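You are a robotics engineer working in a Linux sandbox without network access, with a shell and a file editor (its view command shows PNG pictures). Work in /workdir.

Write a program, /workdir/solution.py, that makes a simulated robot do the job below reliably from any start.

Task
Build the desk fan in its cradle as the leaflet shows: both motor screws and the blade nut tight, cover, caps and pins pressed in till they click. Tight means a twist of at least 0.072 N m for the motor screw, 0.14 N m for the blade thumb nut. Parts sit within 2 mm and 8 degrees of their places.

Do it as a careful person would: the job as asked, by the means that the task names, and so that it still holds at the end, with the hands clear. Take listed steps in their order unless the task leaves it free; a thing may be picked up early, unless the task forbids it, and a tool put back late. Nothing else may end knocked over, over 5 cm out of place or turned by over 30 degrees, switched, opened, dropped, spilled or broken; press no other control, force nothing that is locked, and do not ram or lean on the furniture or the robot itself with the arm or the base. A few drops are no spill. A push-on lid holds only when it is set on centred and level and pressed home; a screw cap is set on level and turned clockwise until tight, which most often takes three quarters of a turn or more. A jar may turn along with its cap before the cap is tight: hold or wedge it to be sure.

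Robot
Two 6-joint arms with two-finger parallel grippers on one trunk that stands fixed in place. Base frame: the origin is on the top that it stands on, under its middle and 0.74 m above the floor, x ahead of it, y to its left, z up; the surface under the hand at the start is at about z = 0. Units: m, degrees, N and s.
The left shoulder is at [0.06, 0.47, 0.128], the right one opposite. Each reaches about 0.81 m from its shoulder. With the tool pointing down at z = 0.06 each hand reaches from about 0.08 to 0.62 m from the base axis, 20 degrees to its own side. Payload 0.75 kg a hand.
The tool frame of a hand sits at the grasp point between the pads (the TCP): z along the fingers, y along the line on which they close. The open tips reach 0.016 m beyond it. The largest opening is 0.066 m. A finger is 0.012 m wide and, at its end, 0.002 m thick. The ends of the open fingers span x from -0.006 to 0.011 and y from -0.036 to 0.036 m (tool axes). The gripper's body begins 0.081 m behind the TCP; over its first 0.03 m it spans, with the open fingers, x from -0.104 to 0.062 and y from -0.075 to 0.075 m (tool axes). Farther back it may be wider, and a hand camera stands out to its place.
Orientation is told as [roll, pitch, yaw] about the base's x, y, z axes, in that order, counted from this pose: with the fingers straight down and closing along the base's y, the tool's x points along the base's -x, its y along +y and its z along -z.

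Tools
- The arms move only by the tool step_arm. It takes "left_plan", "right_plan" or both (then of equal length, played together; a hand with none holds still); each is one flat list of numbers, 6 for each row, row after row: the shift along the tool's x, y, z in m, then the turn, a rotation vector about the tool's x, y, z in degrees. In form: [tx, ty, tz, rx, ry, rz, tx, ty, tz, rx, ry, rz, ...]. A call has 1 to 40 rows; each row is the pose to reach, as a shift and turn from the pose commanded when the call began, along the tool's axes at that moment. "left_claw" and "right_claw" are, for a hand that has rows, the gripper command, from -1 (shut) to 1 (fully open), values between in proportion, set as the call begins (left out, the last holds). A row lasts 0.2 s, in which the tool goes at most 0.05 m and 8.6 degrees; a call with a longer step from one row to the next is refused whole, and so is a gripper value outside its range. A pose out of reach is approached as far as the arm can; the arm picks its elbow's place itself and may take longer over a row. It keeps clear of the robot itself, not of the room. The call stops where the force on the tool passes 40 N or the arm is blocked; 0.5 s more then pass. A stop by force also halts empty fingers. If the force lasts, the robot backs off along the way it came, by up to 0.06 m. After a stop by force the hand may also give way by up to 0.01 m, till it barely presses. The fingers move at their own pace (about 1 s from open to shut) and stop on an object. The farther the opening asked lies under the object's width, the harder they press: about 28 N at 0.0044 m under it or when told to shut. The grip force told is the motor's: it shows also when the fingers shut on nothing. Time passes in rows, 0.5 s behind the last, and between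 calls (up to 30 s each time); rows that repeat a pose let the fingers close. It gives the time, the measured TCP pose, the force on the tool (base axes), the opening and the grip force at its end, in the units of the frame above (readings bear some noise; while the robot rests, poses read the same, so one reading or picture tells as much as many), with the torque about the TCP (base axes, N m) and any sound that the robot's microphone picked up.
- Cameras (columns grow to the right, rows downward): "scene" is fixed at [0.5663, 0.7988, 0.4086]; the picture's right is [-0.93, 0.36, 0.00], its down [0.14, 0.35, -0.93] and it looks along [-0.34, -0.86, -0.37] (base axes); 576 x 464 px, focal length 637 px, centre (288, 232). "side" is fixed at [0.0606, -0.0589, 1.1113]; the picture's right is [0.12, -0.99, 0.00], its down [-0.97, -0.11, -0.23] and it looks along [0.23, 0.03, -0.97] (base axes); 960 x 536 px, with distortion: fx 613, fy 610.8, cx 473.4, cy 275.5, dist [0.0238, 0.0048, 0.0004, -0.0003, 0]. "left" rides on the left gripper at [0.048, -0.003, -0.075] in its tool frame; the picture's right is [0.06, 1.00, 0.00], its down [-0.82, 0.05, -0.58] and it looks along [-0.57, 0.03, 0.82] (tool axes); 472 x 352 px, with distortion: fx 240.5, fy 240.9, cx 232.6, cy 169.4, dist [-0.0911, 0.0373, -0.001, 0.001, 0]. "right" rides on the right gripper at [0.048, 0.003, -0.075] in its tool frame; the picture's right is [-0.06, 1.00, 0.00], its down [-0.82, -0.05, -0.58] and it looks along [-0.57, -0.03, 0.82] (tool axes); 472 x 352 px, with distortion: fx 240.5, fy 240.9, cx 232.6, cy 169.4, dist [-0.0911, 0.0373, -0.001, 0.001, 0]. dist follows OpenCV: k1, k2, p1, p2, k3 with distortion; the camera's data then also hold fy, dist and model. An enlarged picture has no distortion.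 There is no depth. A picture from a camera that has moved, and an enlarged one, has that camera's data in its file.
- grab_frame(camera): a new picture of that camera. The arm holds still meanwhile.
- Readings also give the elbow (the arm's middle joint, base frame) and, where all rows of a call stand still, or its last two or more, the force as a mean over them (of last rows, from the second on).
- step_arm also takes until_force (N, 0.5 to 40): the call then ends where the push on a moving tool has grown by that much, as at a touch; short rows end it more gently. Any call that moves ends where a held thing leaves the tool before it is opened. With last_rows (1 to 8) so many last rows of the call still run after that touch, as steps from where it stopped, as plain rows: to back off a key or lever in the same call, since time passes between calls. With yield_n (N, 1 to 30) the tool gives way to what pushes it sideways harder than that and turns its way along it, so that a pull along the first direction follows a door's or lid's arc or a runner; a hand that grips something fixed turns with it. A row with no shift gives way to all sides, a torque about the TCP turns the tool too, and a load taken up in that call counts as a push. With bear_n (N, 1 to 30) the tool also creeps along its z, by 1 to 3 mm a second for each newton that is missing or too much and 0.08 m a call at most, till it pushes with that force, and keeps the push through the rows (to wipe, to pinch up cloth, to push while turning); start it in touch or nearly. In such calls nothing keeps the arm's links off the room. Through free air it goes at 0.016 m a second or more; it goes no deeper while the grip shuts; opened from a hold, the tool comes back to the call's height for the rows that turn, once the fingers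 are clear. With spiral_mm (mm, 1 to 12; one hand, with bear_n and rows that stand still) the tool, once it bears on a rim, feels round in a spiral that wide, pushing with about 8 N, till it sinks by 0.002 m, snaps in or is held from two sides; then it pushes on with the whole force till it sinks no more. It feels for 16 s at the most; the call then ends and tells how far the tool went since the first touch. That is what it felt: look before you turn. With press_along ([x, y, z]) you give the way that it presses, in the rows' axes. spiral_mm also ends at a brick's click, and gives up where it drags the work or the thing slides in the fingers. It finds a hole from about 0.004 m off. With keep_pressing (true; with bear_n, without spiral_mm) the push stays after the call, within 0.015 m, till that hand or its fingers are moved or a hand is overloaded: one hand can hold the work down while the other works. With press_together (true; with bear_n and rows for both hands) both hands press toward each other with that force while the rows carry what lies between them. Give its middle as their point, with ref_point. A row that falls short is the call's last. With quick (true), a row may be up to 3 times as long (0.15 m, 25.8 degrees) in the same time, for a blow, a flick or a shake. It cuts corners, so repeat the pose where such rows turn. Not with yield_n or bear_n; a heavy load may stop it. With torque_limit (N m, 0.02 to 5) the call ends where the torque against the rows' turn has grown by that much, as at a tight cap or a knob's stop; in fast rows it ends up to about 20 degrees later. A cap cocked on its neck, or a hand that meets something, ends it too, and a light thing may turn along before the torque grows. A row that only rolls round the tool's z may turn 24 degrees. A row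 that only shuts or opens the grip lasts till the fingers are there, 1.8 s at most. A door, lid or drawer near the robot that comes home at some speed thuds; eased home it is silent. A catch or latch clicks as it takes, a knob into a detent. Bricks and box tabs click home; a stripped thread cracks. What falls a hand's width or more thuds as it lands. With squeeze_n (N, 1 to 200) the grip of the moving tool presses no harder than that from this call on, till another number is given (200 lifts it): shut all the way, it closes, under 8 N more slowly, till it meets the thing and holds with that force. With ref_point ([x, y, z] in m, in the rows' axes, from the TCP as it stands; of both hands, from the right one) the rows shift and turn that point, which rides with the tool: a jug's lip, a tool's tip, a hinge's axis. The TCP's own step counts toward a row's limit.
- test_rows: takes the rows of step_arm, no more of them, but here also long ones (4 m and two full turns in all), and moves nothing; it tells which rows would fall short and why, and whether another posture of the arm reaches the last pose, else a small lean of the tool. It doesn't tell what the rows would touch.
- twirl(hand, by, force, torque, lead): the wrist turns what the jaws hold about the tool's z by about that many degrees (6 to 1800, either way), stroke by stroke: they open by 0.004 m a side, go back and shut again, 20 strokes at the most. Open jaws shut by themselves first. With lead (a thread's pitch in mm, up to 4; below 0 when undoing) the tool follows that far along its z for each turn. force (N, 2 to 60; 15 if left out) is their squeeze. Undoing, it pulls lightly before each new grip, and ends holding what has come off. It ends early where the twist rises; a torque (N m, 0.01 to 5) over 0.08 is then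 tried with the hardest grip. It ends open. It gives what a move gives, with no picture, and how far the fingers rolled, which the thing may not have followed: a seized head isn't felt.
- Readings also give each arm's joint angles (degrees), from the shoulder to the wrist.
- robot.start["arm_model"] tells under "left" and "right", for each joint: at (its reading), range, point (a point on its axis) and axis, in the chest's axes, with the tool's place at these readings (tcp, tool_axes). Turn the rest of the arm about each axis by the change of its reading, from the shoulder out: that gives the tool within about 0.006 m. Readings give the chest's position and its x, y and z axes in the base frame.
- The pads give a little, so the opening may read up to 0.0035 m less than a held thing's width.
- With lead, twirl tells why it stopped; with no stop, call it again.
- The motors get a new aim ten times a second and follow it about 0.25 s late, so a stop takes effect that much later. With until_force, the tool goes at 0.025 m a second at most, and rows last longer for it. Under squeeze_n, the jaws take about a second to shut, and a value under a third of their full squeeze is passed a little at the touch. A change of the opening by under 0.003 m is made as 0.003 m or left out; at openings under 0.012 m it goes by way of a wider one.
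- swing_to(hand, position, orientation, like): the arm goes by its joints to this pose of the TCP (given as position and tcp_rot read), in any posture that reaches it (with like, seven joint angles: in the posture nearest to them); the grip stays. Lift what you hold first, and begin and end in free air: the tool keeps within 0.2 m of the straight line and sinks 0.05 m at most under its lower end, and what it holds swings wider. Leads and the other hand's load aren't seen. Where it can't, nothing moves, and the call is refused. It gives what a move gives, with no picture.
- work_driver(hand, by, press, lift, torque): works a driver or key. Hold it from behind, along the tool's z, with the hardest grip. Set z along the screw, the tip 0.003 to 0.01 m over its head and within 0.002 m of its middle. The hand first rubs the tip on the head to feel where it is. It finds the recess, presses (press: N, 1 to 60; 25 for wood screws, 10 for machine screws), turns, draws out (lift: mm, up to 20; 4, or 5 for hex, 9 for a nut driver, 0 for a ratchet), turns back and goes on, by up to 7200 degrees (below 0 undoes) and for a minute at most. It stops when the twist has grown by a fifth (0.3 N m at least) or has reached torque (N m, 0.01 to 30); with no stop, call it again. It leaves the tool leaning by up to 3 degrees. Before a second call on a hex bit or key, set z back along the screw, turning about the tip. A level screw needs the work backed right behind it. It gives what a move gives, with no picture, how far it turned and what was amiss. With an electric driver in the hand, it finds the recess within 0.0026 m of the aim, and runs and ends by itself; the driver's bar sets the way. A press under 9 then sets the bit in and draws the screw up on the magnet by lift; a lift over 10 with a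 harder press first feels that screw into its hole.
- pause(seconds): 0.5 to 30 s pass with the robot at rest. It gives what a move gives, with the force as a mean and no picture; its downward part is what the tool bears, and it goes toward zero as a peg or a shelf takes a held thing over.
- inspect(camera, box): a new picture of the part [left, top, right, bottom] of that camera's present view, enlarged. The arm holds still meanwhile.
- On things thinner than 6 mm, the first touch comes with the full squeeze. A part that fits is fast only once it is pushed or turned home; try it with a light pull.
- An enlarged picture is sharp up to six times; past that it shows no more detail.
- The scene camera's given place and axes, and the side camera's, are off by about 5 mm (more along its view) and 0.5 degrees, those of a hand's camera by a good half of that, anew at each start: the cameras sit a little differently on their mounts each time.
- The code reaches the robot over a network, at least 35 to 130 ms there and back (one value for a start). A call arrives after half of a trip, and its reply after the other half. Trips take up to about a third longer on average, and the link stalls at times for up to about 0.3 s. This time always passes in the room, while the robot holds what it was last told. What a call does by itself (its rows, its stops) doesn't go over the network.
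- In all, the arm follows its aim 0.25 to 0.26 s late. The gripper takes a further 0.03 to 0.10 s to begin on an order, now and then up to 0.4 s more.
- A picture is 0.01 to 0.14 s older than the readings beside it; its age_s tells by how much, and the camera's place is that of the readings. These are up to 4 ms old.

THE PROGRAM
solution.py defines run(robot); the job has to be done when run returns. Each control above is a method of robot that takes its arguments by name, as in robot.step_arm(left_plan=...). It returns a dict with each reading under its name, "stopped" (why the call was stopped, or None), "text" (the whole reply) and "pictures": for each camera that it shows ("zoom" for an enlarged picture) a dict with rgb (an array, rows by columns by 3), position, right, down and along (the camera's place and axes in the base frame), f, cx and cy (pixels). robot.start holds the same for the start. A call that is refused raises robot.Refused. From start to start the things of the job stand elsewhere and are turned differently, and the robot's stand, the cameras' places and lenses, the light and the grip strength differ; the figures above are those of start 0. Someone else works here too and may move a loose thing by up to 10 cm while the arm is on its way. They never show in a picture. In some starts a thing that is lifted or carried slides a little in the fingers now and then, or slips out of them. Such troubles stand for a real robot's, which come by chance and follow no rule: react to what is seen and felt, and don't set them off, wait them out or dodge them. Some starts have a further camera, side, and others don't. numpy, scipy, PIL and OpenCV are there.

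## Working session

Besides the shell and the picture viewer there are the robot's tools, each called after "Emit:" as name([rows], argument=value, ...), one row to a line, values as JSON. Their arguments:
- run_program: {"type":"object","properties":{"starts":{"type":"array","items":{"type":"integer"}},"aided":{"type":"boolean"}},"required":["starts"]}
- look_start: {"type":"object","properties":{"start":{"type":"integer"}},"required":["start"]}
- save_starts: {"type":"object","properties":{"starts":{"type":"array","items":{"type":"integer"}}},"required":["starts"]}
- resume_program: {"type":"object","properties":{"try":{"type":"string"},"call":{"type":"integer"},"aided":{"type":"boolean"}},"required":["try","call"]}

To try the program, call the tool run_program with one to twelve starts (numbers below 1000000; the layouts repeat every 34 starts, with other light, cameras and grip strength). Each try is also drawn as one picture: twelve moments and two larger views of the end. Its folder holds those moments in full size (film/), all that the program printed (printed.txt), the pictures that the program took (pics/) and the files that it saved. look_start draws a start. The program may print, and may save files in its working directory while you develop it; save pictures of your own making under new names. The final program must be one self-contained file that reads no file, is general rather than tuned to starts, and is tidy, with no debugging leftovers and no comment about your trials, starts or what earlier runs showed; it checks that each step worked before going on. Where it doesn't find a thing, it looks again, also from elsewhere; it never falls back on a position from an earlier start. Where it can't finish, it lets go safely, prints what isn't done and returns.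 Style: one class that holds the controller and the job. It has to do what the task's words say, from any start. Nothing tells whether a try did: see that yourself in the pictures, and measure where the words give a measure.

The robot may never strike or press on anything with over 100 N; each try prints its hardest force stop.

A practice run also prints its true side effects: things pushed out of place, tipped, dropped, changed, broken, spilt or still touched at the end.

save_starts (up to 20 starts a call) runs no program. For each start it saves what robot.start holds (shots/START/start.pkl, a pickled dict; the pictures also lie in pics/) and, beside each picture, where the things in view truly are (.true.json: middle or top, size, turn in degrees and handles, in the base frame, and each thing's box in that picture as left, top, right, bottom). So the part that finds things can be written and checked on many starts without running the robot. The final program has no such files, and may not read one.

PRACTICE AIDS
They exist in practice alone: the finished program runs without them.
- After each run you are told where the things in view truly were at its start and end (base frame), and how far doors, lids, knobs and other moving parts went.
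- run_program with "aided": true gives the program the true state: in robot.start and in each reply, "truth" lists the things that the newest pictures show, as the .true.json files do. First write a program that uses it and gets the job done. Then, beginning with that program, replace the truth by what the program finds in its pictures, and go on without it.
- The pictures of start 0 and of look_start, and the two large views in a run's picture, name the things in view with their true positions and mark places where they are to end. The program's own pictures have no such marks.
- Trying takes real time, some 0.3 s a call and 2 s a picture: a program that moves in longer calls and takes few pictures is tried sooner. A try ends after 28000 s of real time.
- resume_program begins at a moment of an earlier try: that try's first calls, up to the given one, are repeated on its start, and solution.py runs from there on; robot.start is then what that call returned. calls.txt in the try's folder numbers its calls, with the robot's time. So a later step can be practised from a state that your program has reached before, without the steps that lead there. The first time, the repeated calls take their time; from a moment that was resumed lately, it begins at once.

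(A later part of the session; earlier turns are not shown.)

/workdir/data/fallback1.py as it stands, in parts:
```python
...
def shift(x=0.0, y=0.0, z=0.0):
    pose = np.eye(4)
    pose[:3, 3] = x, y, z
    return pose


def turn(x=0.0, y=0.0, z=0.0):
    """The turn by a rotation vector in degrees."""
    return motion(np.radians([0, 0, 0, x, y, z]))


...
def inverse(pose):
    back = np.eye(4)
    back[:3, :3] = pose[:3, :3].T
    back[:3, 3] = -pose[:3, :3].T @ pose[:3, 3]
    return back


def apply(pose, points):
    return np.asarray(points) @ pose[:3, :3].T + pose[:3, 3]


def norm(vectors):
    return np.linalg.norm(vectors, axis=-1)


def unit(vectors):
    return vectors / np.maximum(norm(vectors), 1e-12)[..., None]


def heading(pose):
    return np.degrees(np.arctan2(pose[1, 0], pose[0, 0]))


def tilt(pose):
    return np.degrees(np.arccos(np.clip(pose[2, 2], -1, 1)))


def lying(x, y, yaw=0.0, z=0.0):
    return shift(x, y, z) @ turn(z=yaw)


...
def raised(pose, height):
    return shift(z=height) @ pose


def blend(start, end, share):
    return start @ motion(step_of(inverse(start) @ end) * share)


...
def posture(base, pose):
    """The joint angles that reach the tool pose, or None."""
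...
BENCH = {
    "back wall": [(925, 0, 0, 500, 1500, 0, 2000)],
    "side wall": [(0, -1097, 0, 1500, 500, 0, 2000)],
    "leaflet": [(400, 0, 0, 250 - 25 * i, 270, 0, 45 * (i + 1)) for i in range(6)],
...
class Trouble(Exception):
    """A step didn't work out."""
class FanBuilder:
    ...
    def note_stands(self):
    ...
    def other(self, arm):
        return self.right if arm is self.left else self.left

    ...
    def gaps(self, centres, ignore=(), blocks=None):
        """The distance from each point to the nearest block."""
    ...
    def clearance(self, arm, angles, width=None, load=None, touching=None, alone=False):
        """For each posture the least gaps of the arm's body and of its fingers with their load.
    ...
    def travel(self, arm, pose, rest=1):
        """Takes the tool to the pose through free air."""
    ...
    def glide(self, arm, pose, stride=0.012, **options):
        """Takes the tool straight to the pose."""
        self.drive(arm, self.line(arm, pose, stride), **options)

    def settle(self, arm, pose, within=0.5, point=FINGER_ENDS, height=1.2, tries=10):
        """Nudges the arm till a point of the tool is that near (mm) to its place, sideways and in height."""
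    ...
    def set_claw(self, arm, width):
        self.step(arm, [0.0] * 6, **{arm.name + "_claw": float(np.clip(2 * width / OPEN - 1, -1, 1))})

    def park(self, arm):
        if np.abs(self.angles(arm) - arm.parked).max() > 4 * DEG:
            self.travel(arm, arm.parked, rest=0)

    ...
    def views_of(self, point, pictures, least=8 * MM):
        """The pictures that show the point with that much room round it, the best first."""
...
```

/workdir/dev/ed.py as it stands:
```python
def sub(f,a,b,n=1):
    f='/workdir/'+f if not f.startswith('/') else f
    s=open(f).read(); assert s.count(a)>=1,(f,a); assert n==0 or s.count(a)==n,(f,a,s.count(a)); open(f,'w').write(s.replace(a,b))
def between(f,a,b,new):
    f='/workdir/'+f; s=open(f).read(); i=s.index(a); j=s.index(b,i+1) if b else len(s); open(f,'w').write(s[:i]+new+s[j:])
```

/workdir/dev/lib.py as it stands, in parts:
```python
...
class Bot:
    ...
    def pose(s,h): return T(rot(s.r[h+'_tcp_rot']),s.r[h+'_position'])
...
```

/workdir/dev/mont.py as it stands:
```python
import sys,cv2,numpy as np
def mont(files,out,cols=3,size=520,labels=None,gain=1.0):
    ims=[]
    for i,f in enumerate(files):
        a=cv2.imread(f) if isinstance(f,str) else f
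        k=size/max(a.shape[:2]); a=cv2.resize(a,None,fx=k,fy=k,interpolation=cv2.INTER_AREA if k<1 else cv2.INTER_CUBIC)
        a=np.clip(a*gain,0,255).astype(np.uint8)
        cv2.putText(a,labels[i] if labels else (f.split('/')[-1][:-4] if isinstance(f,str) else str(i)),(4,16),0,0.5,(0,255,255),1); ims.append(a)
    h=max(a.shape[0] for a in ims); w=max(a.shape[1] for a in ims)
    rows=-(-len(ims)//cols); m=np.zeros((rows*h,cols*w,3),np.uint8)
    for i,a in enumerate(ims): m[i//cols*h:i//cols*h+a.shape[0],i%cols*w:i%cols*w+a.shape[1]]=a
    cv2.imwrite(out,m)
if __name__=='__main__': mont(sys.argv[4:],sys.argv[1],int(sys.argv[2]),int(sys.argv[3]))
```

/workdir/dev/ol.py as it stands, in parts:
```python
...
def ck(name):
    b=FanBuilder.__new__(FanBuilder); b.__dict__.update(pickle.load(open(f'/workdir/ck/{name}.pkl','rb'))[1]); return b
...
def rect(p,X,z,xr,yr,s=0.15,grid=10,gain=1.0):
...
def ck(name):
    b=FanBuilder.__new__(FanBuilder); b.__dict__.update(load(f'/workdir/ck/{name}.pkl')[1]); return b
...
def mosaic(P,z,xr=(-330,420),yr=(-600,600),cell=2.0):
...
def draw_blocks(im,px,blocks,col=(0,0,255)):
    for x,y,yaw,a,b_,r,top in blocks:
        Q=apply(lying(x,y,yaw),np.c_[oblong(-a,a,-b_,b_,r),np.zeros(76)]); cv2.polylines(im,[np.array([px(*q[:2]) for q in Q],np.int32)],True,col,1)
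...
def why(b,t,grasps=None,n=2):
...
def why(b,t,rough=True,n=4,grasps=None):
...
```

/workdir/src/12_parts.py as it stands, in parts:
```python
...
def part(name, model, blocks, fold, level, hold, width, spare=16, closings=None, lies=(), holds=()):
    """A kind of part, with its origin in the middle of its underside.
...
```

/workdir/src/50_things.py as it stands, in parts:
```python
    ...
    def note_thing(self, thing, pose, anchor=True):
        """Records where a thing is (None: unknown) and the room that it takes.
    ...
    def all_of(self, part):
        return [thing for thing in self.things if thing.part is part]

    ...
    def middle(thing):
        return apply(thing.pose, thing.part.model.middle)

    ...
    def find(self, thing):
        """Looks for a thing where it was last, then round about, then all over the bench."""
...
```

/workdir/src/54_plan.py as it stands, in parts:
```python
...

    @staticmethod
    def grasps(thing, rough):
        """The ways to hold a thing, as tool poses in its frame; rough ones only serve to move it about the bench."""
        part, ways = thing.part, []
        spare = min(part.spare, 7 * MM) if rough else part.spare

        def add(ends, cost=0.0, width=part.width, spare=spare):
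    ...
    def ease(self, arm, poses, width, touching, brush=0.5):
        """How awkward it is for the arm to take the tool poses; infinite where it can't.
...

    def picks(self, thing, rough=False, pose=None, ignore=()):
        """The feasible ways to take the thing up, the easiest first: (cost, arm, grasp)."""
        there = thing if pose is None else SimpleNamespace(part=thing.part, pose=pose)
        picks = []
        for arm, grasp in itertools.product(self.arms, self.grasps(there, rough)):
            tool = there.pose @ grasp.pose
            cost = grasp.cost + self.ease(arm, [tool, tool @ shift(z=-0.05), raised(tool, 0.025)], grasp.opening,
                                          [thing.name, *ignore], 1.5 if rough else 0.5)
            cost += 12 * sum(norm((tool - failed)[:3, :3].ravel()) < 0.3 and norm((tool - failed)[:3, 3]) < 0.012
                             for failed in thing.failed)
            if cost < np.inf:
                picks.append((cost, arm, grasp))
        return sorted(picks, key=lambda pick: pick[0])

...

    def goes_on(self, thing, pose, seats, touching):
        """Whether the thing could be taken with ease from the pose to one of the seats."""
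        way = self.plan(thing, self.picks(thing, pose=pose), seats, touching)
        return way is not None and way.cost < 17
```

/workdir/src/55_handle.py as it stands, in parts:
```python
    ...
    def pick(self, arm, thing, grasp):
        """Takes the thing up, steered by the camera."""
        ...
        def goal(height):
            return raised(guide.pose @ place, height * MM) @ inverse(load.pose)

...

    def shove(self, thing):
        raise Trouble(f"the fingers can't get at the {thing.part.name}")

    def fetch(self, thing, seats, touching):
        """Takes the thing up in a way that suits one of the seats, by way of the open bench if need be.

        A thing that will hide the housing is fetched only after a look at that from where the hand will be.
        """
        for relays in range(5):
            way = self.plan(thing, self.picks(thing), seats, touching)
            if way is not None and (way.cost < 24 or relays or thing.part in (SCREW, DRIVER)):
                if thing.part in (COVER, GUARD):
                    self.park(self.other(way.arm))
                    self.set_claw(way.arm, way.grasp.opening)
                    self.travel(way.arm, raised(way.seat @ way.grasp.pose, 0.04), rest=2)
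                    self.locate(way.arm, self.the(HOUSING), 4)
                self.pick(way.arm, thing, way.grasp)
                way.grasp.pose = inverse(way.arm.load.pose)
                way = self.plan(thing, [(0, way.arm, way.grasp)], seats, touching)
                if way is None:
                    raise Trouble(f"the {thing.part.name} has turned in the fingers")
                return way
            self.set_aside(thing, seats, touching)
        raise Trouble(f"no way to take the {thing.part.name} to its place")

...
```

```bash
cd /workdir/dev; grep -v -E "roll|settle" ../runs/072_start16/log.txt | cut -c1-190 | head -70
```

```text
[353 563s 0r] ===== tightening the motor screws
[353 563s 0r] >> pick electric driver 0 left  lean 14 at [ -4.5 424.    6. ]
[356 568s 2r] locate electric driver 0 True share 0.82 ex 0.76 n 190 moved [-0.14  0.29  0.09  0.49 -0.06  0.02]
[358 571s 3r] locate electric driver 0 True share 0.89 ex 0.79 n 206 moved [-0.    0.6   0.35  0.06  0.01 -0.01]
[369 584s 7r] check_load electric driver w 0.0416 share 0.93 ex 0.77 n 262 moved [-0.06  0.39  0.21  0.15 -0.04 -0.16]
[375 599s 14r] press [-0.8, -0.9]
[378 606s 19r] check_load electric driver w 0.0416 share 0.95 ex 0.78 n 269 moved [-0.06  0.41  0.18  0.16 -0.05 -0.2 ]
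[394 626s 30r] TEXT heard: click
[394 626s 30r] press [-1.7, -2.8, -4.8, -6.9, -7.1]
[396 626s 30r] check_load electric driver w 0.0416 share 0.93 ex 0.77 n 260 moved [ 0.48  0.17  0.35  0.08 -0.23 -0.04]
[402 635s 37r] check_load electric driver w 0.0416 share 0.98 ex 0.79 n 276 moved [ 1.15  0.13  0.35  0.05 -0.5  -0.04]
[416 653s 49r] TEXT heard: click
[416 653s 49r] press [-1.4, -2.6, -4.5, -6.9, -7.2]
[418 653s 49r] check_load electric driver w 0.0416 share 0.91 ex 0.74 n 257 moved [-0.14 -0.11  0.47 -0.02  0.    0.23]
[424 667s 56r] >> insert electric driver [ -4.7  423.76   6.36   0.     0.     0.  ]
[427 674s 60r] check_load electric driver w 0.0416 share 0.92 ex 0.78 n 260 moved [ 0.94 -0.17  0.4  -0.06 -0.4   0.23]
[430 676s 61r] check_load electric driver w 0.0416 share 0.92 ex 0.74 n 259 moved [ 0.91 -0.16  0.4  -0.06 -0.4   0.16]
[443 694s 68r] lower -0.0 off [ 0.38  0.41 -0.    0.17 -0.   -0.24] xy [0.38 0.41]
[447 701s 70r] CHECKPOINT tight 447
[447 701s 70r] ===== rotor
[449 707s 72r] locate motor 5 True share 0.97 ex 0.85 n 239 moved [ 0.71 -0.97  0.05 -0.27 -0.33 -1.14] ERR [-0.2  0.2  0.1]
[450 707s 72r] locate housing 1 True share 0.90 ex 0.66 n 1083 moved [-0.72  0.34  0.28  0.25  0.08  0.37] ERR [-0.3 -0.5 -0.2]
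[450 707s 72r] >> pick rotor 4 right  lean 0 at [ 135.58 -395.12    0.17]
[454 716s 74r] locate rotor 4 True share 0.98 ex 0.89 n 303 moved [-1.92 -2.27 -0.08  0.03 -0.01  4.94] ERR [-1.5 -1.1  0.1]
[456 718s 75r] locate rotor 4 True share 0.98 ex 0.86 n 292 moved [ 0.01 -0.03  0.08  0.01  0.04 -0.02] ERR [-1.4 -1.1  0.3]
[465 727s 78r] check_load rotor w 0.024 share 0.98 ex 0.83 n 225 moved [ 0.95  1.25  0.03 -0.06 -0.11  4.14] ERR [-1.6 -1.4  0.3]
[465 727s 78r] >> insert rotor [ -0.24  29.18  38.46   0.18   0.05 -72.  ]
[468 738s 82r] check_load rotor w 0.024 share 0.74 ex 0.51 n 168 moved [ 0.36  0.91 -0.05 -1.81  3.05  2.46] ERR [1.  0.9 0.4]
[469 738s 83r] locate housing 1 True share 0.73 ex 0.49 n 492 moved [ 0.1  -0.14  0.33 -0.14  0.05  0.02] ERR [-0.1 -0.5 -0.2]
[471 740s 84r] check_load rotor w 0.024 share 0.88 ex 0.66 n 198 moved [ 0.37  0.92 -0.03 -1.77  3.06  2.46] ERR [1.1 0.7 1.4]
[472 740s 84r] locate housing 1 True share 0.77 ex 0.47 n 497 moved [ 0.06  0.25  0.13  0.08 -0.04  0.02] ERR [-0.1 -0.3 -0.4]
[487 757s 91r] lower 0.3 off [ 0.47  0.77  0.31  0.27  0.03 -0.09] xy [ 0.88 -0.21]
[491 761s 93r] locate rotor 4 True share 0.92 ex 0.78 n 278 moved [-0.35  0.79 -0.42 -0.39 -0.23  1.05] ERR [-0.5  1.7  0.3]
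[492 761s 93r] locate housing 1 True share 0.93 ex 0.61 n 706 moved [-0.1   0.02  0.35 -0.09  0.06 -0.04] ERR [-0.2 -0.3 -0.2]
[493 762s 94r] CHECKPOINT rotor 493
[493 762s 94r] ===== blade nut
[493 762s 94r] >> pick blade nut 9 left  lean 0 at [228.99 309.62   0.63]
[498 774s 96r] locate blade nut 9 False share 0.00 ex 0.00 n 0 moved [0. 0. 0. 0. 0. 0.] ERR [54.  72.6  0.6]
[498 774s 96r] TROUBLE the blade nut isn't where it was
[498 774s 96r] >> recover
[502 780s 98r] >> find blade nut 9
[506 784s 99r] locate blade nut 9 False share 0.00 ex 0.00 n 0 moved [0. 0. 0. 0. 0. 0.] ERR [54.  72.6  0.6]
[508 786s 100r] locate blade nut 9 False share 0.00 ex 0.00 n 0 moved [0. 0. 0. 0. 0. 0.] ERR [54.  72.6  0.6]
[513 788s 102r] detect blade nut [175.89 236.38   0.43   0.02   0.05   2.71]
[515 792s 103r] locate blade nut 9 True share 0.96 ex 0.80 n 127 moved [ 0.43  0.43  1.87 -0.1   0.14 -0.25] ERR [ 1.3 -0.2  2.3]
[515 792s 103r] >> pick blade nut 9 left  lean 0 at [176.31 236.83   2.3 ]
[518 796s 104r] locate blade nut 9 True share 0.63 ex 0.42 n 89 moved [-1.09 -0.51  0.96  0.01 -0.05 -0.02] ERR [ 0.3 -0.7  1.4]
[520 798s 105r] locate blade nut 9 True share 0.68 ex 0.40 n 95 moved [-0.04 -0.14  0.8   0.12 -0.16  0.02] ERR [ 0.2 -0.9  1.2]
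[527 805s 107r] check_load blade nut w 0.0251 share 0.67 ex 0.48 n 81 moved [ 0.09 -0.22 -0.27 -0.19 -2.45 -0.28] ERR [ 0.1 -0.4  0.9]
[527 805s 107r] >> insert blade nut [-0.14 29.38 53.45  0.02 -0.   66.21]
[529 813s 109r] check_load blade nut w 0.0251 share 0.67 ex 0.48 n 80 moved [-0.11 -0.1  -0.13  0.28 -1.68  0.11] ERR [-0.8 -0.3  0.4]
[530 813s 110r] locate housing 1 True share 0.99 ex 0.76 n 480 moved [ 0.41 -0.   -0.32  0.17 -0.07  0.14] ERR [ 0.2 -0.4 -0.8]
[532 814s 111r] check_load blade nut w 0.0251 share 0.68 ex 0.52 n 82 moved [-0.08 -0.19 -0.19 -0.24 -1.61 -0.23] ERR [-0.6 -1.2 -0.2]
[533 814s 111r] locate housing 1 True share 1.00 ex 0.74 n 428 moved [-0.07 -0.04  0.05  0.01  0.01 -0.  ] ERR [ 0.2 -0.4 -0.4]
[538 820s 114r] lower 0.6 off [-0.31  0.19  0.65 -0.02  0.15  0.17] xy [-0.3  -0.21]
[539 821s 114r] press [-0.0]
[549 836s 119r] press [-0.1]
[559 850s 125r] press [-0.2]
[569 865s 131r] press [-0.1]
[578 877s 136r] press [-0.3]
[589 894s 143r] press [-0.1]
[599 908s 150r] press [-0.2]
[611 924s 156r] press [-0.3]
[612 926s 158r] STOPPED step_arm stopped in row 7 (left hand): the torque grew by the amount asked; the commanded pose is now the measured one
[612 926s 158r] TROUBLE stopped in row 7 (left hand): the torque grew by the amount asked; the commanded pose is now the measured one
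[613 927s 158r] anchor left False [-0.01  0.    0.02 -0.   -0.01 -0.01] [-0.04, 0.1, 0.0]
[623 939s 165r] tighten True
[627 944s 166r] CHECKPOINT nut 627
```

```bash
cd /workdir/dev; python3 - <<'E'
from ed import *
sub('src/54_plan.py','''    def goes_on(self,''','''    def plan_shove(self, thing):
        """The best way to push a thing with shut fingers to where it can be taken up, or None."""
        own, balls = self.blocks[thing.name], thing.part.balls
        centres, best = apply(thing.pose, balls[:, :3]), None
        floor = min(thing.pose[2, 3], (centres[:, 2] - balls[:, 3]).min())
        goals = []
        for yaw, length in itertools.product(range(0, 360, 30), (0.02, 0.045)):
            way = apply(turn(z=yaw), (length, 0, 0))
            sunk = [(balls[:, 3] - self.gaps(centres + way * share, [thing.name])).max() for share in np.linspace(0, 1, 8)]
            if max(sunk) < max(sunk[0], 0) + MM:
                picks = self.picks(thing, True, shift(*way) @ thing.pose)
                goals.append(((picks[0][0] if picks else 50) + length / 0.02, yaw, way))
        aim = own[own[:, 6].argmax(), :2] * MM if thing.part.lies else self.middle(thing)[:2]
        for (cost, yaw, way), height in itertools.product(sorted(goals, key=lambda goal: goal[0]), (2.5, 8)):
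            if best and cost > best.cost:
                break
            behind = np.r_[aim, floor + height * MM] - unit(way) * np.arange(0, 130)[:, None] * MM
            touch = behind[(self.gaps(behind, blocks=own) > 2 * MM).argmax()]
            for arm, flip, back, aside, gap in itertools.product(self.arms, (90, -90), (0, 20, -20), (0, 20, -20, 40, -40), (4, 12, 24)):
                start = lying(*touch[:2], yaw, touch[2]) @ shift(-gap * MM) @ turn(aside, -back) @ turn(z=flip) @ DOWN @ shift(*-FINGER_ENDS)
                end = shift(*way + unit(way) * gap * MM) @ start
                total = cost + height / 3 + self.tried(thing, start) + self.ease(arm, [start, start @ shift(z=-0.04)], 0, [])
                if total < (best.cost if best else np.inf):
                    total += self.ease(arm, [end, blend(start, end, 0.5), end @ shift(z=-0.04)], 0, [thing.name])
                    if total < (best.cost if best else np.inf):
                        best = SimpleNamespace(cost=total, arm=arm, start=start, end=end, pose=shift(*way) @ thing.pose)
        return best

    def goes_on(self,''')
sub('src/54_plan.py','''            cost = grasp.cost + self.ease(arm, [tool, tool @ shift(z=-0.05), raised(tool, 0.025)], grasp.opening,
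                                          [thing.name, *ignore], 1.5 if rough else 0.5)
            cost += 12 * sum(norm((tool - failed)[:3, :3].ravel()) < 0.3 and norm((tool - failed)[:3, 3]) < 0.012
                             for failed in thing.failed)
            if cost < np.inf:
                picks.append((cost, arm, grasp))
''','''            cost = grasp.cost + self.ease(arm, [tool, tool @ shift(z=-0.05), raised(tool, 0.025)], grasp.opening,
                                          [thing.name, *ignore], 1.5 if rough else 0.5)
            if cost < np.inf:
                picks.append((cost + self.tried(thing, tool), arm, grasp))
''')
sub('src/54_plan.py','''    def picks(self,''','''    @staticmethod
    def tried(thing, tool):
        """The cost of a tool pose for being like those that have failed on the thing."""
        return 12 * sum(norm((tool - failed)[:3, :3].ravel()) < 0.3 and norm((tool - failed)[:3, 3]) < 0.012 for failed in thing.failed)

    def picks(self,''')
between('src/55_handle.py','    def shove(self','    def fetch(self','''    def shove(self, thing):
        """Pushes a thing that the fingers can't get round away from what is in their way."""
        way = self.plan_shove(thing)
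        if way is None:
            raise Trouble(f"the fingers can't get at the {thing.part.name}")
        thing.failed.append(way.start)
        self.park(self.other(way.arm))
        self.set_claw(way.arm, 0)
        self.travel(way.arm, way.start @ shift(z=-0.04), rest=2)
        self.settle(way.arm, way.start @ shift(z=-0.015), 0.9, height=2)
        self.glide(way.arm, way.start, 0.004, rest=2, learn=False)
        self.glide(way.arm, way.end, 0.003, rest=2, learn=False)
        self.glide(way.arm, blend(way.end, way.start, 0.15) @ shift(z=-0.04), 0.006, rest=1, learn=False)
        self.note_thing(thing, way.pose)
        self.find(thing)

''')
E
./py <<'E'
import time
for name,sel in (('9_nut',lambda b:[b.the(BATTERY)]),('14_guard',lambda b:b.all_of(PIN)),('23_survey',lambda b:b.all_of(PIN))):
    try: b=ck(name)
    except Exception as e: print(name,e); continue
    b.note_stands()
    for t in sel(b):
        if t.pose is None: continue
        t.failed=[]
        t0=time.time(); p=b.picks(t,True); print(name,t.name,b.middle(t)/MM,len(p),round(time.time()-t0,1))
        if not p:
            w=b.plan_shove(t); print('  ->',round(time.time()-t0,1), w and (round(w.cost,1),w.arm.name,apply(w.start,FINGER_ENDS)/MM,apply(w.end,FINGER_ENDS)/MM,180-tilt(w.start),w.start[:3,2]))
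E
```

```text
9_nut battery 6 [302.73 250.37  17.79] 0 0.1
  -> 3.2 (np.float64(55.6), 'left', array([256.83, 276.87,   1.98]), array([294.94, 254.87,   1.98]), np.float64(19.99999999999997), array([ 0.3 , -0.17, -0.94]))
14_guard push pin 13 [-137.82   44.18    5.  ] 162 0.4
14_guard push pin 14 [ 184.82 -237.61    5.  ] 40 0.2
14_guard push pin 15 [-142.08  -30.15    5.  ] 133 0.4
14_guard push pin 16 [111.1    6.45   5.  ] 0 0.2
  -> 4.6 (np.float64(54.5), 'right', array([108.62, -40.61,   6.95]), array([108.62,   3.39,   6.95]), np.float64(0.0), array([ 0.,  0., -1.]))
23_survey push pin 13 [  39.39 -352.21    5.38] 107 0.2
23_survey push pin 14 [ -58.27 -144.33    5.  ] 134 0.4
23_survey push pin 15 [15.05 39.17 13.  ] 222 0.4
23_survey push pin 16 [133.29 113.38   1.15] 0 0.2
  -> 8.3 None
```

```bash
cd /workdir/dev; cat > plan_view.py <<'E'
from ol import *
def top(b,c,r=160,s=3,marks=()):
    im=np.full((2*r*s,2*r*s,3),255,np.uint8); px=lambda x,y:(int(round((c[1]+r-y)*s)),int(round((c[0]+r-x)*s)))
    for n,bl in b.blocks.items():
        if n in('back wall','side wall'): continue
        draw_blocks(im,px,bl,(0,0,0) if not n[-1].isdigit() else (200,0,0))
        cv2.putText(im,n,px(*bl[0,:2]),0,.45,(0,0,200))
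    for a,e in marks: cv2.arrowedLine(im,px(*a[:2]/MM),px(*e[:2]/MM),(0,150,0),2)
    return im
E
./py <<'E'
from plan_view import top
b=ck('9_nut'); b.note_stands(); t=b.the(BATTERY)
cv2.imwrite('/workdir/v/a.png',top(b,(280,260),200,2))
X=t.pose
for d in ((0,0),(-45,0),(-90,0),(0,20),(-30,30),(-60,40)):
    t.pose=shift(d[0]*MM,d[1]*MM)@X; print(d,len(b.picks(t,True)),why(b,t,True,2))
E
```

```text
(0, 0) 0 56 reach; l9 lean 50 body -4 leaflet -4 fing -16.0 leaflet | l4 lean 60 body -8 leaflet -3 fing -17.1 leaflet
(-45, 0) 2 68 reach; l14 lean 40 body 26 leaflet 27 fing -1.0 leaflet | l113 lean 30 body 22 leaflet 22 fing -1.3 leaflet
(-90, 0) 42 81 reach; l113 lean 30 body 46 leaflet 60 fing 21.7 leaflet | l19 lean 30 body 41 leaflet 57 fing 20.6 leaflet
(0, 20) 0 59 reach; l9 lean 50 body -4 leaflet -4 fing 4.0 leaflet | l4 lean 60 body -8 leaflet -3 fing 2.9 leaflet
(-30, 30) 5 67 reach; l118 lean 40 body 16 leaflet 16 fing 16.5 leaflet | l14 lean 40 body 15 leaflet 15 fing 16.3 leaflet
(-60, 40) 52 76 reach; l113 lean 30 body 36 leaflet 36 fing 36.1 leaflet | l19 lean 30 body 34 leaflet 34 fing 35.6 leaflet
```

View /workdir/v/a.png

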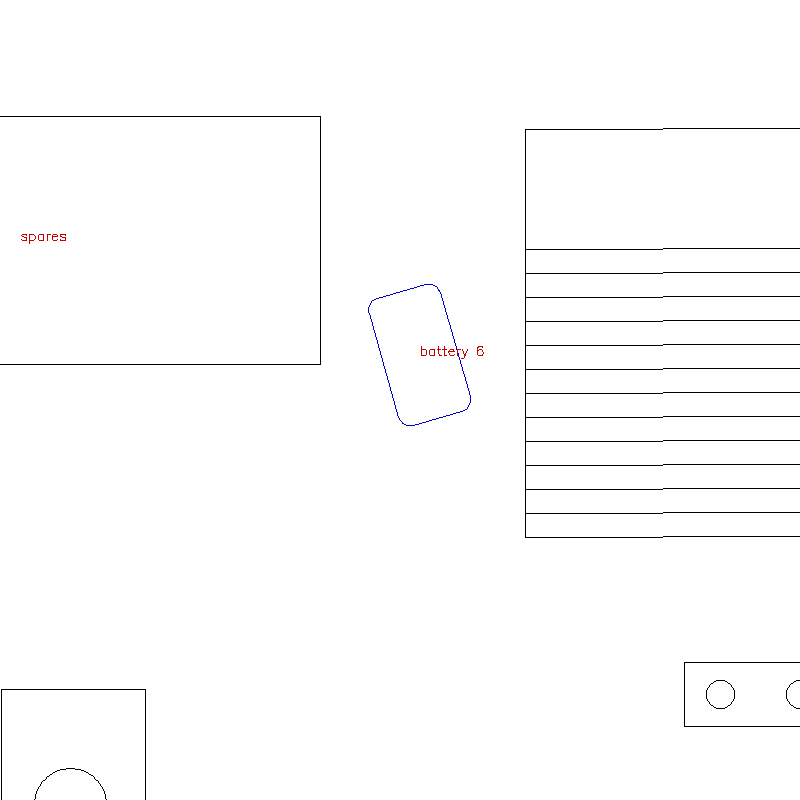

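```bash
cd /workdir/dev; ./py <<'E'
b=ck('9_nut'); b.note_stands(); t=b.the(BATTERY); arm=b.left; print(arm.base[:3,3], b.blocks['leaflet'][[0,-1]])
for yaw in (180,150,120):
  way=apply(turn(z=yaw),(1,0,0)); behind=np.r_[b.middle(t)[:2],.0025]-way*np.arange(130)[:,None]*MM
  touch=behind[(b.gaps(behind,blocks=b.blocks[t.name])>2*MM).argmax()]; rows=[]
  for flip,back,aside,gap in itertools.product((90,-90,0,180),(0,20,-20,-35),(0,20,-20,40,-40),(4,12,24)):
    start=lying(*touch[:2],yaw,touch[2])@shift(-gap*MM)@turn(aside,-back)@turn(z=flip)@DOWN@shift(*-FINGER_ENDS)
    Q=[posture(arm.base,X) for X in (start,start@shift(z=-.04))]
    if any(q is None for q in Q): continue
    body,f=(x.min()/MM for x in b.clearance(arm,Q,0,None,[],True)); rows.append((min(body-8,f),flip,back,aside,gap,round(body),round(f,1)))
  print(yaw,len(rows),sorted(rows,reverse=True)[:6])
E
```

```text
[-0.25  0.51  0.13] [[313.96 -15.56   0.11 102.   213.     0.    26.  ]
 [385.96 -15.43   0.11  30.   213.     0.   275.6 ]]
180 71 [(np.float64(-9.249286881445409), -90, -35, 20, 4, -1, np.float64(-9.2)), (np.float64(-11.637068857737097), -90, -35, 20, 12, -4, np.float64(-7.9)), (np.float64(-16.138729241358703), -90, -20, 20, 4, -8, np.float64(-5.8)), (np.float64(-17.941578503782818), 180, -35, 20, 4, -10, np.float64(-10.1)), (np.float64(-19.645260956303005), 180, -20, 20, 4, -12, np.float64(-6.5)), (np.float64(-20.912145775915253), -90, -35, 20, 24, -13, np.float64(-3.5))]
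150 91 [(np.float64(-9.402715723102895), 90, -35, 0, 12, -1, np.float64(-7.1)), (np.float64(-9.579546001017281), 90, -35, 0, 4, 2, np.float64(-9.6)), (np.float64(-10.247197408807866), -90, -35, 0, 12, -2, np.float64(-7.1)), (np.float64(-10.426064672498898), -90, -35, 0, 4, 2, np.float64(-10.4)), (np.float64(-16.26649487455051), -90, -35, 0, 24, -8, np.float64(-2.9)), (np.float64(-18.551468055680594), 90, -35, 0, 24, -11, np.float64(-2.9))]
120 88 [(np.float64(-7.2598730595994985), 90, -35, 0, 12, 1, np.float64(-7.1)), (np.float64(-8.445949653194399), 90, -35, 0, 4, 3, np.float64(-8.4)), (np.float64(-8.62030161914612), 0, -35, 0, 12, 4, np.float64(-8.6)), (np.float64(-8.947981228526052), -90, -35, 0, 4, 0, np.float64(-8.9)), (np.float64(-10.641913813684093), 0, -35, 0, 4, 5, np.float64(-10.6)), (np.float64(-10.708752005929249), 0, -35, -20, 12, -3, np.float64(-8.4))]
```

```bash
cd /workdir/dev; ./py <<'E'
b=ck('9_nut'); b.note_stands(); t=b.the(BATTERY); part=BATTERY
for skew in (-35,-25,-15,15,25,35):
    G=[]
    for closing,lean,offset in itertools.product((0,180),range(-60,61,10),(0,13,-13,22,-22)):
        ends=shift(*part.hold)@turn(z=closing)@shift(offset*MM,0,3*MM*abs(np.sin(lean*DEG)))@turn(z=skew)@turn(y=lean)
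        G.append(SimpleNamespace(pose=ends@DOWN@shift(*-FINGER_ENDS),opening=.037/np.cos(skew*DEG)+.02*abs(np.tan(skew*DEG))+.007))
    print(skew,why(b,t,grasps=G,n=2))
E
ls /workdir/shots/9/pics/
```

```text
-35 24 reach; l116 lean 40 body 14 leaflet 14 fing 0.1 leaflet | l12 lean 40 body 13 leaflet 13 fing -1.4 leaflet
-25 58 reach; l7 lean 50 body 8 leaflet 8 fing -1.6 leaflet | l116 lean 40 body 6 leaflet 6 fing -2.3 leaflet
-15 57 reach; l14 lean 40 body 2 leaflet 2 fing -7.1 leaflet | l9 lean 50 body 8 leaflet 8 fing -7.2 leaflet
15 54 reach; l4 lean 60 body -20 leaflet -20 fing -28.0 leaflet | l118 lean 40 body -21 leaflet -21 fing -25.4 leaflet
25 48 reach; l9 lean 50 body -32 leaflet -32 fing -31.1 leaflet | l123 lean 50 body -32 leaflet -32 fing -33.6 leaflet
35 16 reach; l118 lean 40 body -42 leaflet -42 fing -33.6 leaflet | l24 lean 20 body -42 leaflet -42 fing -30.8 leaflet
000_left.json
000_left.png
000_left.true.json
000_right.json
000_right.png
000_right.true.json
000_scene.json
000_scene.png
000_scene.true.json
000_side.json
000_side.png
000_side.true.json
```

View /workdir/shots/9/pics/000_scene.png

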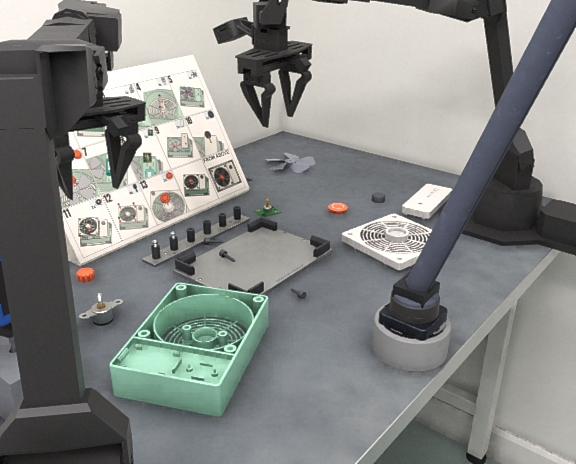

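```bash
cd /workdir/dev; python3 - <<'E'
from ed import *
between('src/54_plan.py','    def plan_shove(self','    def goes_on(self','''    def pushes(self, thing, yaw):
        """The ways to set shut fingers behind a thing to push it along the yaw: (cost, arm, tool pose, opening, run-up)."""
        own, balls = self.blocks[thing.name], thing.part.balls
        floor = min(thing.pose[2, 3], (apply(thing.pose, balls[:, :3])[:, 2] - balls[:, 3]).min())
        aim = own[own[:, 6].argmax(), :2] * MM if thing.part.lies else self.middle(thing)[:2]
        for height in (2.5, 8):
            behind = apply(lying(*aim, yaw, floor + height * MM), np.arange(130)[:, None] * (-MM, 0, 0))
            x, y, z = behind[(self.gaps(behind, blocks=own) > 2 * MM).argmax()]
            for arm, flip, back, aside, gap in itertools.product(self.arms, (90, -90), (0, 20, -20), (0, 20, -20, 40, -40), (4, 12, 24)):
                start = lying(x, y, yaw, z) @ shift(-gap * MM) @ turn(aside, -back) @ turn(z=flip) @ DOWN @ shift(*-FINGER_ENDS)
                yield height / 3 + gap / 10 + self.ease(arm, [start, start @ shift(z=-0.04)], 0, []), arm, start, 0, gap * MM

    def pinches(self, thing):
        """The ways to pinch an oblong thing askew to drag it, told like pushes."""
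        for arm, grasp, skew in itertools.product(self.arms, self.grasps(thing, True), (20, -20, 35, -35) * (thing.part.fold in (1, 2))):
            ends = shift(*apply(thing.pose @ grasp.pose, FINGER_ENDS))
            start = ends @ turn(z=skew) @ inverse(ends) @ thing.pose @ grasp.pose
            opening = (grasp.opening + 0.016 * np.sin(abs(skew) * DEG)) / np.cos(skew * DEG)
            if opening < OPEN:
                yield self.ease(arm, [start, start @ shift(z=-0.04)], opening, [thing.name], 1.5), arm, start, opening, 0

    def plan_shove(self, thing):
        """The best way to slide a thing to where it can be taken up, or None."""
        centres, radii = apply(thing.pose, thing.part.balls[:, :3]), thing.part.balls[:, 3]
        pinches, best = [pinch for pinch in self.pinches(thing) if pinch[0] < np.inf], None
        for yaw in range(0, 360, 30):
            along, stop = apply(turn(z=yaw), (1, 0, 0)), np.arange(0, 0.1, 0.003)
            sunk = np.array([(radii - self.gaps(centres + along * run, [thing.name])).max() for run in stop])
            free = stop[sunk > max(sunk[0], 0) + MM].min(initial=1)
            starts = sorted([*self.pushes(thing, yaw), *pinches], key=lambda start: start[0])[:30] if free > 0.012 else []
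            for run in (0.012, 0.025, 0.05, 0.09) if starts and starts[0][0] < np.inf else ():
                if run < free:
                    pose = shift(*along * run) @ thing.pose
                    gain = min((pick[0] for pick in self.picks(thing, True, pose)), default=50) + run / 0.03
                    for cost, arm, start, opening, gap in starts:
                        end = shift(*along * (run + gap)) @ start
                        cost += gain + self.tried(thing, start)
                        cost += self.ease(arm, [end, blend(start, end, 0.5), end @ shift(z=-0.04)], opening, [thing.name], 1.5)
                        if cost < (best.cost if best else np.inf):
                            best = SimpleNamespace(cost=cost, arm=arm, start=start, end=end, opening=opening, pose=pose)
        return best

''')
between('src/55_handle.py','    def shove(self','    def fetch(self','''    def shove(self, thing):
        """Slides a thing that the fingers can't get round away from what is in their way."""
        way = self.plan_shove(thing)
        if way is None:
            raise Trouble(f"the fingers can't get at the {thing.part.name}")
        arm = way.arm
        thing.failed.append(way.start)
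        self.park(self.other(arm))
        self.set_claw(arm, way.opening)
        self.travel(arm, way.start @ shift(z=-0.04), rest=2)
        self.settle(arm, way.start @ shift(z=-0.018), 0.9, height=2)
        self.glide(arm, way.start, 0.004, rest=2, learn=False)
        self.set_claw(arm, 0)
        self.glide(arm, way.end, 0.003, rest=2, learn=False)
        self.set_claw(arm, way.opening)
        self.glide(arm, blend(way.end, way.start, 0 if way.opening else 0.15) @ shift(z=-0.04), 0.006, rest=1, learn=False)
        self.note_thing(thing, way.pose)
        self.find(thing)

''')
E
./py <<'E'
import time
for name,sel in (('9_nut',lambda b:[b.the(BATTERY)]),('14_guard',lambda b:b.all_of(PIN))):
    b=ck(name); b.note_stands()
    for t in sel(b):
        t.failed=[]
        t0=time.time(); p=b.picks(t,True)
        if not p:
            w=b.plan_shove(t); print(name,t.name,b.middle(t)/MM,'  ->',round(time.time()-t0,1), w and (round(w.cost,1),w.arm.name,w.opening,apply(w.start,FINGER_ENDS)/MM,apply(w.end,FINGER_ENDS)/MM,180-tilt(w.start),w.start[:3,2]))
E
```

```text
9_nut battery 6 [302.73 250.37  17.79]   -> 4.6 (np.float64(55.7), 'left', 0, array([267.22, 270.87,   1.98]), array([288.01, 258.87,   1.98]), np.float64(19.99999999999997), array([ 0.3 , -0.17, -0.94]))
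14_guard push pin 16 [111.1    6.45   5.  ]   -> 3.4 (np.float64(55.1), 'right', 0, array([108.62, -28.61,   6.95]), array([108.62,  -4.61,   6.95]), np.float64(0.0), array([ 0.,  0., -1.]))
```

```bash
cd /workdir/dev; ./py <<'E'
b=ck('9_nut'); b.note_stands(); t=b.the(BATTERY); t.failed=[]
P=list(b.pinches(t)); print(len(P),sorted(p[0] for p in P)[:5])
b=ck('14_guard'); b.note_stands(); t=b.all_of(PIN)[3]; t.failed=[]
print(b.blocks[t.name][:,[0,1,3,6]])
for yaw in (150,180,210):
    print(yaw,sorted(p[0] for p in b.pushes(t,yaw))[:4])
    along=apply(turn(z=yaw),(1,0,0)); c,r=apply(t.pose,t.part.balls[:,:3]),t.part.balls[:,3]
    print(np.array([(r-b.gaps(c+along*x,[t.name])).max() for x in np.arange(0,.04,.003)])/MM)
    print([len(b.picks(t,True,shift(*along*x)@t.pose)) for x in (.006,.012,.018,.025)])
X=t.pose; t.pose=shift(-.012)@X; print(why(b,t))
E
```

```text
1040 [np.float64(17.79776435440682), np.float64(21.416012594912402), inf, inf, inf]
[[109.82  -0.83   6.45  12.75]
 [109.42  -3.09   6.45  13.16]
 [109.02  -5.35   6.45  13.56]
 [108.62  -7.61   6.45  13.97]
 [113.39  19.44   2.7    5.37]
 [112.2   12.69   2.7    6.58]
 [111.01   5.93   2.7    7.79]
 [109.82  -0.83   2.7    9.  ]
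 [113.84  21.97   1.4    3.62]
 [113.69  21.13   1.83   4.21]
 [113.54  20.28   2.27   4.79]
 [113.39  19.44   2.7    5.37]]
150 [inf, inf, inf, inf]
[  0.13  -2.46  -5.05  -7.64 -10.23  -9.56  -6.96  -4.36  -1.76   0.83   3.31   5.91   7.71   8.15]
[5, 1, 0, 0]
180 [inf, inf, inf, inf]
[  0.13  -2.86  -5.85  -8.84 -10.55  -7.55  -4.55  -1.55   1.41   4.33   6.93   8.15   8.62   9.05]
[7, 0, 0, 0]
210 [inf, inf, inf, inf]
[  0.13  -2.46  -5.05  -7.64 -10.23  -9.56  -6.96  -4.36  -1.76   0.83   3.31   5.91   7.71   8.15]
[9, 0, 0, 0]
165 reach; l177 lean 20 body 8 front guard 2 8 fing -2.7 front guard 2 | l179 lean 20 body 8 front guard 2 8 fing -3.1 rack | l108 lean 20 body 6 front guard 2 6 fing -3.2 front guard 2 | l168 lean 10 body 12 front guard 2 12 fing -3.3 front guard 2
```

```bash
cd /workdir/dev; python3 - <<'E'
from ed import *
sub('src/54_plan.py',"aim = own[own[:, 6].argmax(), :2] * MM if thing.part.lies else self.middle(thing)[:2]","aim = own[:4 if thing.part.lies else 1, :2].mean(0) * MM")
sub('src/54_plan.py',"default=50)","default=100)")
sub('src/54_plan.py',"for run in (0.012, 0.025, 0.05, 0.09) if","for run in (0.008, 0.015, 0.025, 0.05, 0.09) if")
sub('src/54_plan.py',"if free > 0.012 else []","if free > 0.008 else []")
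sub('src/54_plan.py',"(0, 20, -20), (0, 20, -20, 40, -40), (4, 12, 24))","(0, 15, -15, -30), (0, 20, -20, 40, -40), (4, 12, 24))")
E
./py <<'E'
import time
for name,sel in (('9_nut',lambda b:[b.the(BATTERY)]),('14_survey',lambda b:b.all_of(PIN)),('14_guard',lambda b:b.all_of(PIN))):
    b=ck(name); b.note_stands()
    for t in sel(b):
        t.failed=[]
        t0=time.time(); p=b.picks(t,True); print(name,t.name,b.middle(t)/MM,len(p),p and p[0][0])
        if not p:
            w=b.plan_shove(t); print('  ->',round(time.time()-t0,1), w and (round(w.cost,1),w.arm.name,w.opening,apply(w.start,FINGER_ENDS)/MM,apply(w.end,FINGER_ENDS)/MM,180-tilt(w.start),w.start[:3,2]))
import glob
for f in sorted(glob.glob('/workdir/ck/*_survey.pkl')):
    try: b=ck(f.split('/')[-1][:-4]); b.note_stands()
    except Exception as e: continue
    b.blocks['fan']=np.array([(0,0,0,70,99,6,75.)]); out=[]
    for t in b.things[1:]:
        t.failed=[]
        if t.pose is None or t.part is SCREW or abs(t.pose[0,3])<.075 and abs(t.pose[1,3])<.1: continue
        p=b.picks(t,True,ignore=[o.name for o in b.things[1:b.things.index(t)] if o.part is not PIN])
        if len(p)<3: out.append((t.name,np.round(b.middle(t)/MM).tolist(),len(p)))
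    print(f.split('/')[-1],out)
E
```

```text
9_nut battery 6 [302.73 250.37  17.79] 0 []
  -> 7.0 (np.float64(104.8), 'left', 0, array([267.23, 270.97,   1.98]), array([284.55, 260.97,   1.98]), np.float64(14.999999999999972), array([ 0.22, -0.13, -0.97]))
14_survey push pin 13 [  5.35 -59.38  13.  ] 212 2.1463765930965284
14_survey push pin 14 [ 184.82 -237.61    5.  ] 37 1.6415377138995861
14_survey push pin 15 [33.67 50.99 13.  ] 185 2.1463765930964365
14_survey push pin 16 [111.1    6.45   5.  ] 0 []
  -> 7.3 (np.float64(16.3), 'right', 0, array([116.72, -17.21,   6.95]), array([102.22,   7.9 ,   6.95]), np.float64(19.99999999999997), array([ 0.3 ,  0.17, -0.94]))
14_guard push pin 13 [-137.82   44.18    5.  ] 162 0.5523629155650812
14_guard push pin 14 [ 184.82 -237.61    5.  ] 40 1.6415377138995861
14_guard push pin 15 [-142.08  -30.15    5.  ] 133 2.522247252771778e-15
14_guard push pin 16 [111.1    6.45   5.  ] 0 []
  -> 4.5 (np.float64(105.9), 'right', 0, array([109.22, -28.22,   6.95]), array([109.22,  -8.22,   6.95]), np.float64(0.0), array([ 0.,  0., -1.]))
0_survey.pkl [('push pin 13', [92.0, -25.0, 5.0], 0)]
10_survey.pkl [('push pin 15', [76.0, 60.0, 5.0], 0)]
11_survey.pkl []
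12_survey.pkl []
13_survey.pkl [('push pin 15', [-89.0, 79.0, 5.0], 0)]
14_survey.pkl [('push pin 16', [111.0, 6.0, 5.0], 0)]
15_survey.pkl []
16_survey.pkl [('push pin 15', [-51.0, 126.0, 5.0], 1)]
18_survey.pkl []
1_survey.pkl []
21_survey.pkl []
23_survey.pkl [('battery 6', [102.0, 361.0, 18.0], 0), ('push pin 16', [133.0, 113.0, 1.0], 0)]
2_survey.pkl []
3_survey.pkl []
4_survey.pkl []
5_survey.pkl []
6_survey.pkl [('blade nut 9', [283.0, 265.0, 9.0], 0)]
7_survey.pkl []
9_survey.pkl [('battery 6', [303.0, 250.0, 18.0], 0), ('push pin 14', [103.0, -4.0, 5.0], 0)]
```

```bash
cd /workdir/dev; ./py <<'E'
b=ck('9_nut'); b.note_stands(); t=b.the(BATTERY); t.failed=[]
P=sorted([p for p in b.pinches(t) if p[0]<np.inf],key=lambda p:p[0])
for c,arm,start,o,g in P:
    print(c,arm.name,o,apply(start,FINGER_ENDS)/MM,start[:3,2])
    for yaw in (150,180):
        along=apply(turn(z=yaw),(1,0,0))
        print(yaw,[round(b.ease(arm,[shift(*along*x)@start],o,[t.name],1.5),1) for x in (.0,.012,.025,.05,.09)],[len(b.picks(t,True,shift(*along*x)@t.pose)) for x in (.025,.05,.09)])
c,r=apply(t.pose,t.part.balls[:,:3]),t.part.balls[:,3]
print(np.array([(r-b.gaps(c+along*x,[t.name])).max() for x in np.arange(0,.1,.01)])/MM)
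for name,P in (('23_survey',BATTERY),('6_survey',NUT)):
    b=ck(name); b.note_stands(); t=b.the(P); t.failed=[]; print(name,heading(t.pose),b.blocks['leaflet'][0],why(b,t))
    w=b.plan_shove(t); print('  ->', w and (round(w.cost,1),w.arm.name,w.opening,apply(w.start,FINGER_ENDS)/MM,apply(w.end,FINGER_ENDS)/MM,180-tilt(w.start),w.start[:3,2]))
E
```

```text
17.79776435440682 left 0.06491740251685942 [290.24 246.84   7.19] [ 0.61 -0.21 -0.76]
150 [np.float64(17.8), np.float64(11.9), inf, inf, inf] [0, 12, 59]
180 [np.float64(17.8), np.float64(17.2), np.float64(12.0), inf, inf] [0, 5, 42]
21.416012594912402 left 0.06491740251685942 [290.24 246.84   7.19] [ 0.61 -0.21 -0.76]
150 [np.float64(21.4), np.float64(10.8), np.float64(11.5), inf, inf] [0, 12, 59]
180 [np.float64(21.4), np.float64(21.2), np.float64(13.4), inf, inf] [0, 5, 42]
[-23.25 -23.25 -23.25 -23.25 -24.47 -26.81 -26.83 -27.2  -29.89 -32.78]
23_survey -1.6381512567446914 [306.47  12.36  -1.1  102.   213.     0.    26.  ] 108 reach; l48 lean 30 body 1 spares 1 fing -5.7 stand | l84 lean 30 body 13 stand 13 fing -8.8 stand | l43 lean 20 body 21 stand 21 fing -10.3 stand | l46 lean 30 body 11 spares 11 fing -15.2 stand
  -> (np.float64(4.4), 'left', np.float64(0.06491740251685942), array([127.  , 360.03,   5.79]), array([177.  , 360.03,   5.79]), np.float64(9.997035692268213), array([-0.14,  0.1 , -0.98]))
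6_survey 29.157959902455122 [302.73  19.73   1.5  102.   213.     0.    26.  ] 100 reach; l87 lean 30 body 13 leaflet 13 fing -3.0 spares | l223 lean 40 body 4 leaflet 4 fing 2.2 leaflet | l197 lean 40 body 3 stand 3 fing -8.2 spares | l86 lean 20 body 1 leaflet 1 fing -3.2 spares
  -> None
```

```bash
cd /workdir/dev; ./py <<'E'
ims=[]
for S in (6,0,23,10):
    b,P,*_=svy(S)
    im,px=mosaic(P,0,(150,480),(120,620),0.8)
    for n in ('spares','leaflet','stand'): draw_blocks(im,px,b.blocks[n][:1])
    ims.append(im)
cv2.imwrite('/workdir/v/a.png',np.vstack([np.hstack(ims[:2]),np.hstack(ims[2:])]))
E
```

```text
(no output)
```

View /workdir/v/a.png

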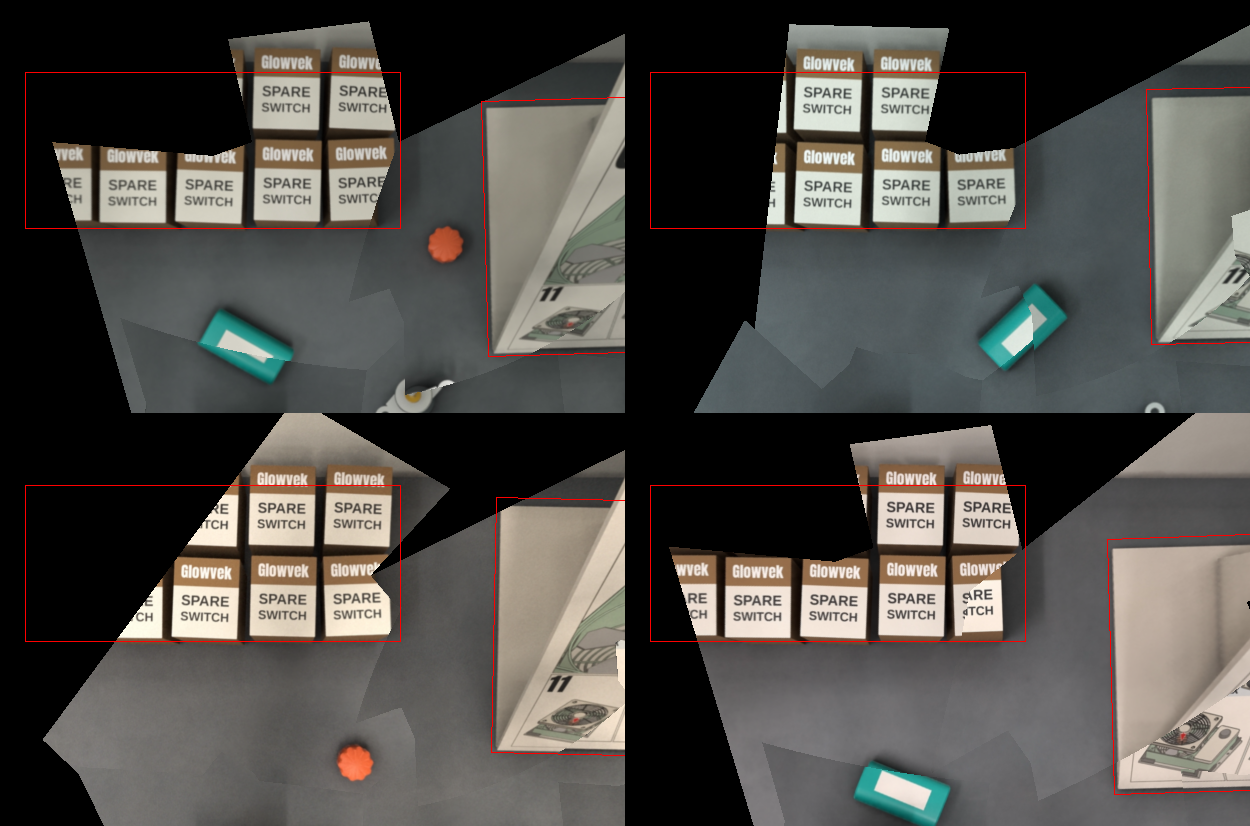

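```bash
cd /workdir/dev; ./py <<'E'
ims=[]
b,P,*_=svy(6)
V=b.views_of(np.array([.33,.33,.03]),P,least=2*MM); print(len(V),[np.round(inverse(p.view)[:3,3]/MM) for p in V])
for z in (20,30,40,50):
    row=[rect(p,shift(),z,(280,400),(290,400),0.4,10,1.2) for p in V[:2]]
    ims.append(np.vstack(row))
cv2.imwrite('/workdir/v/a.png',np.hstack(ims))
E
```

```text
2 [array([262., 399., 280.]), array([234., 284., 262.])]
```

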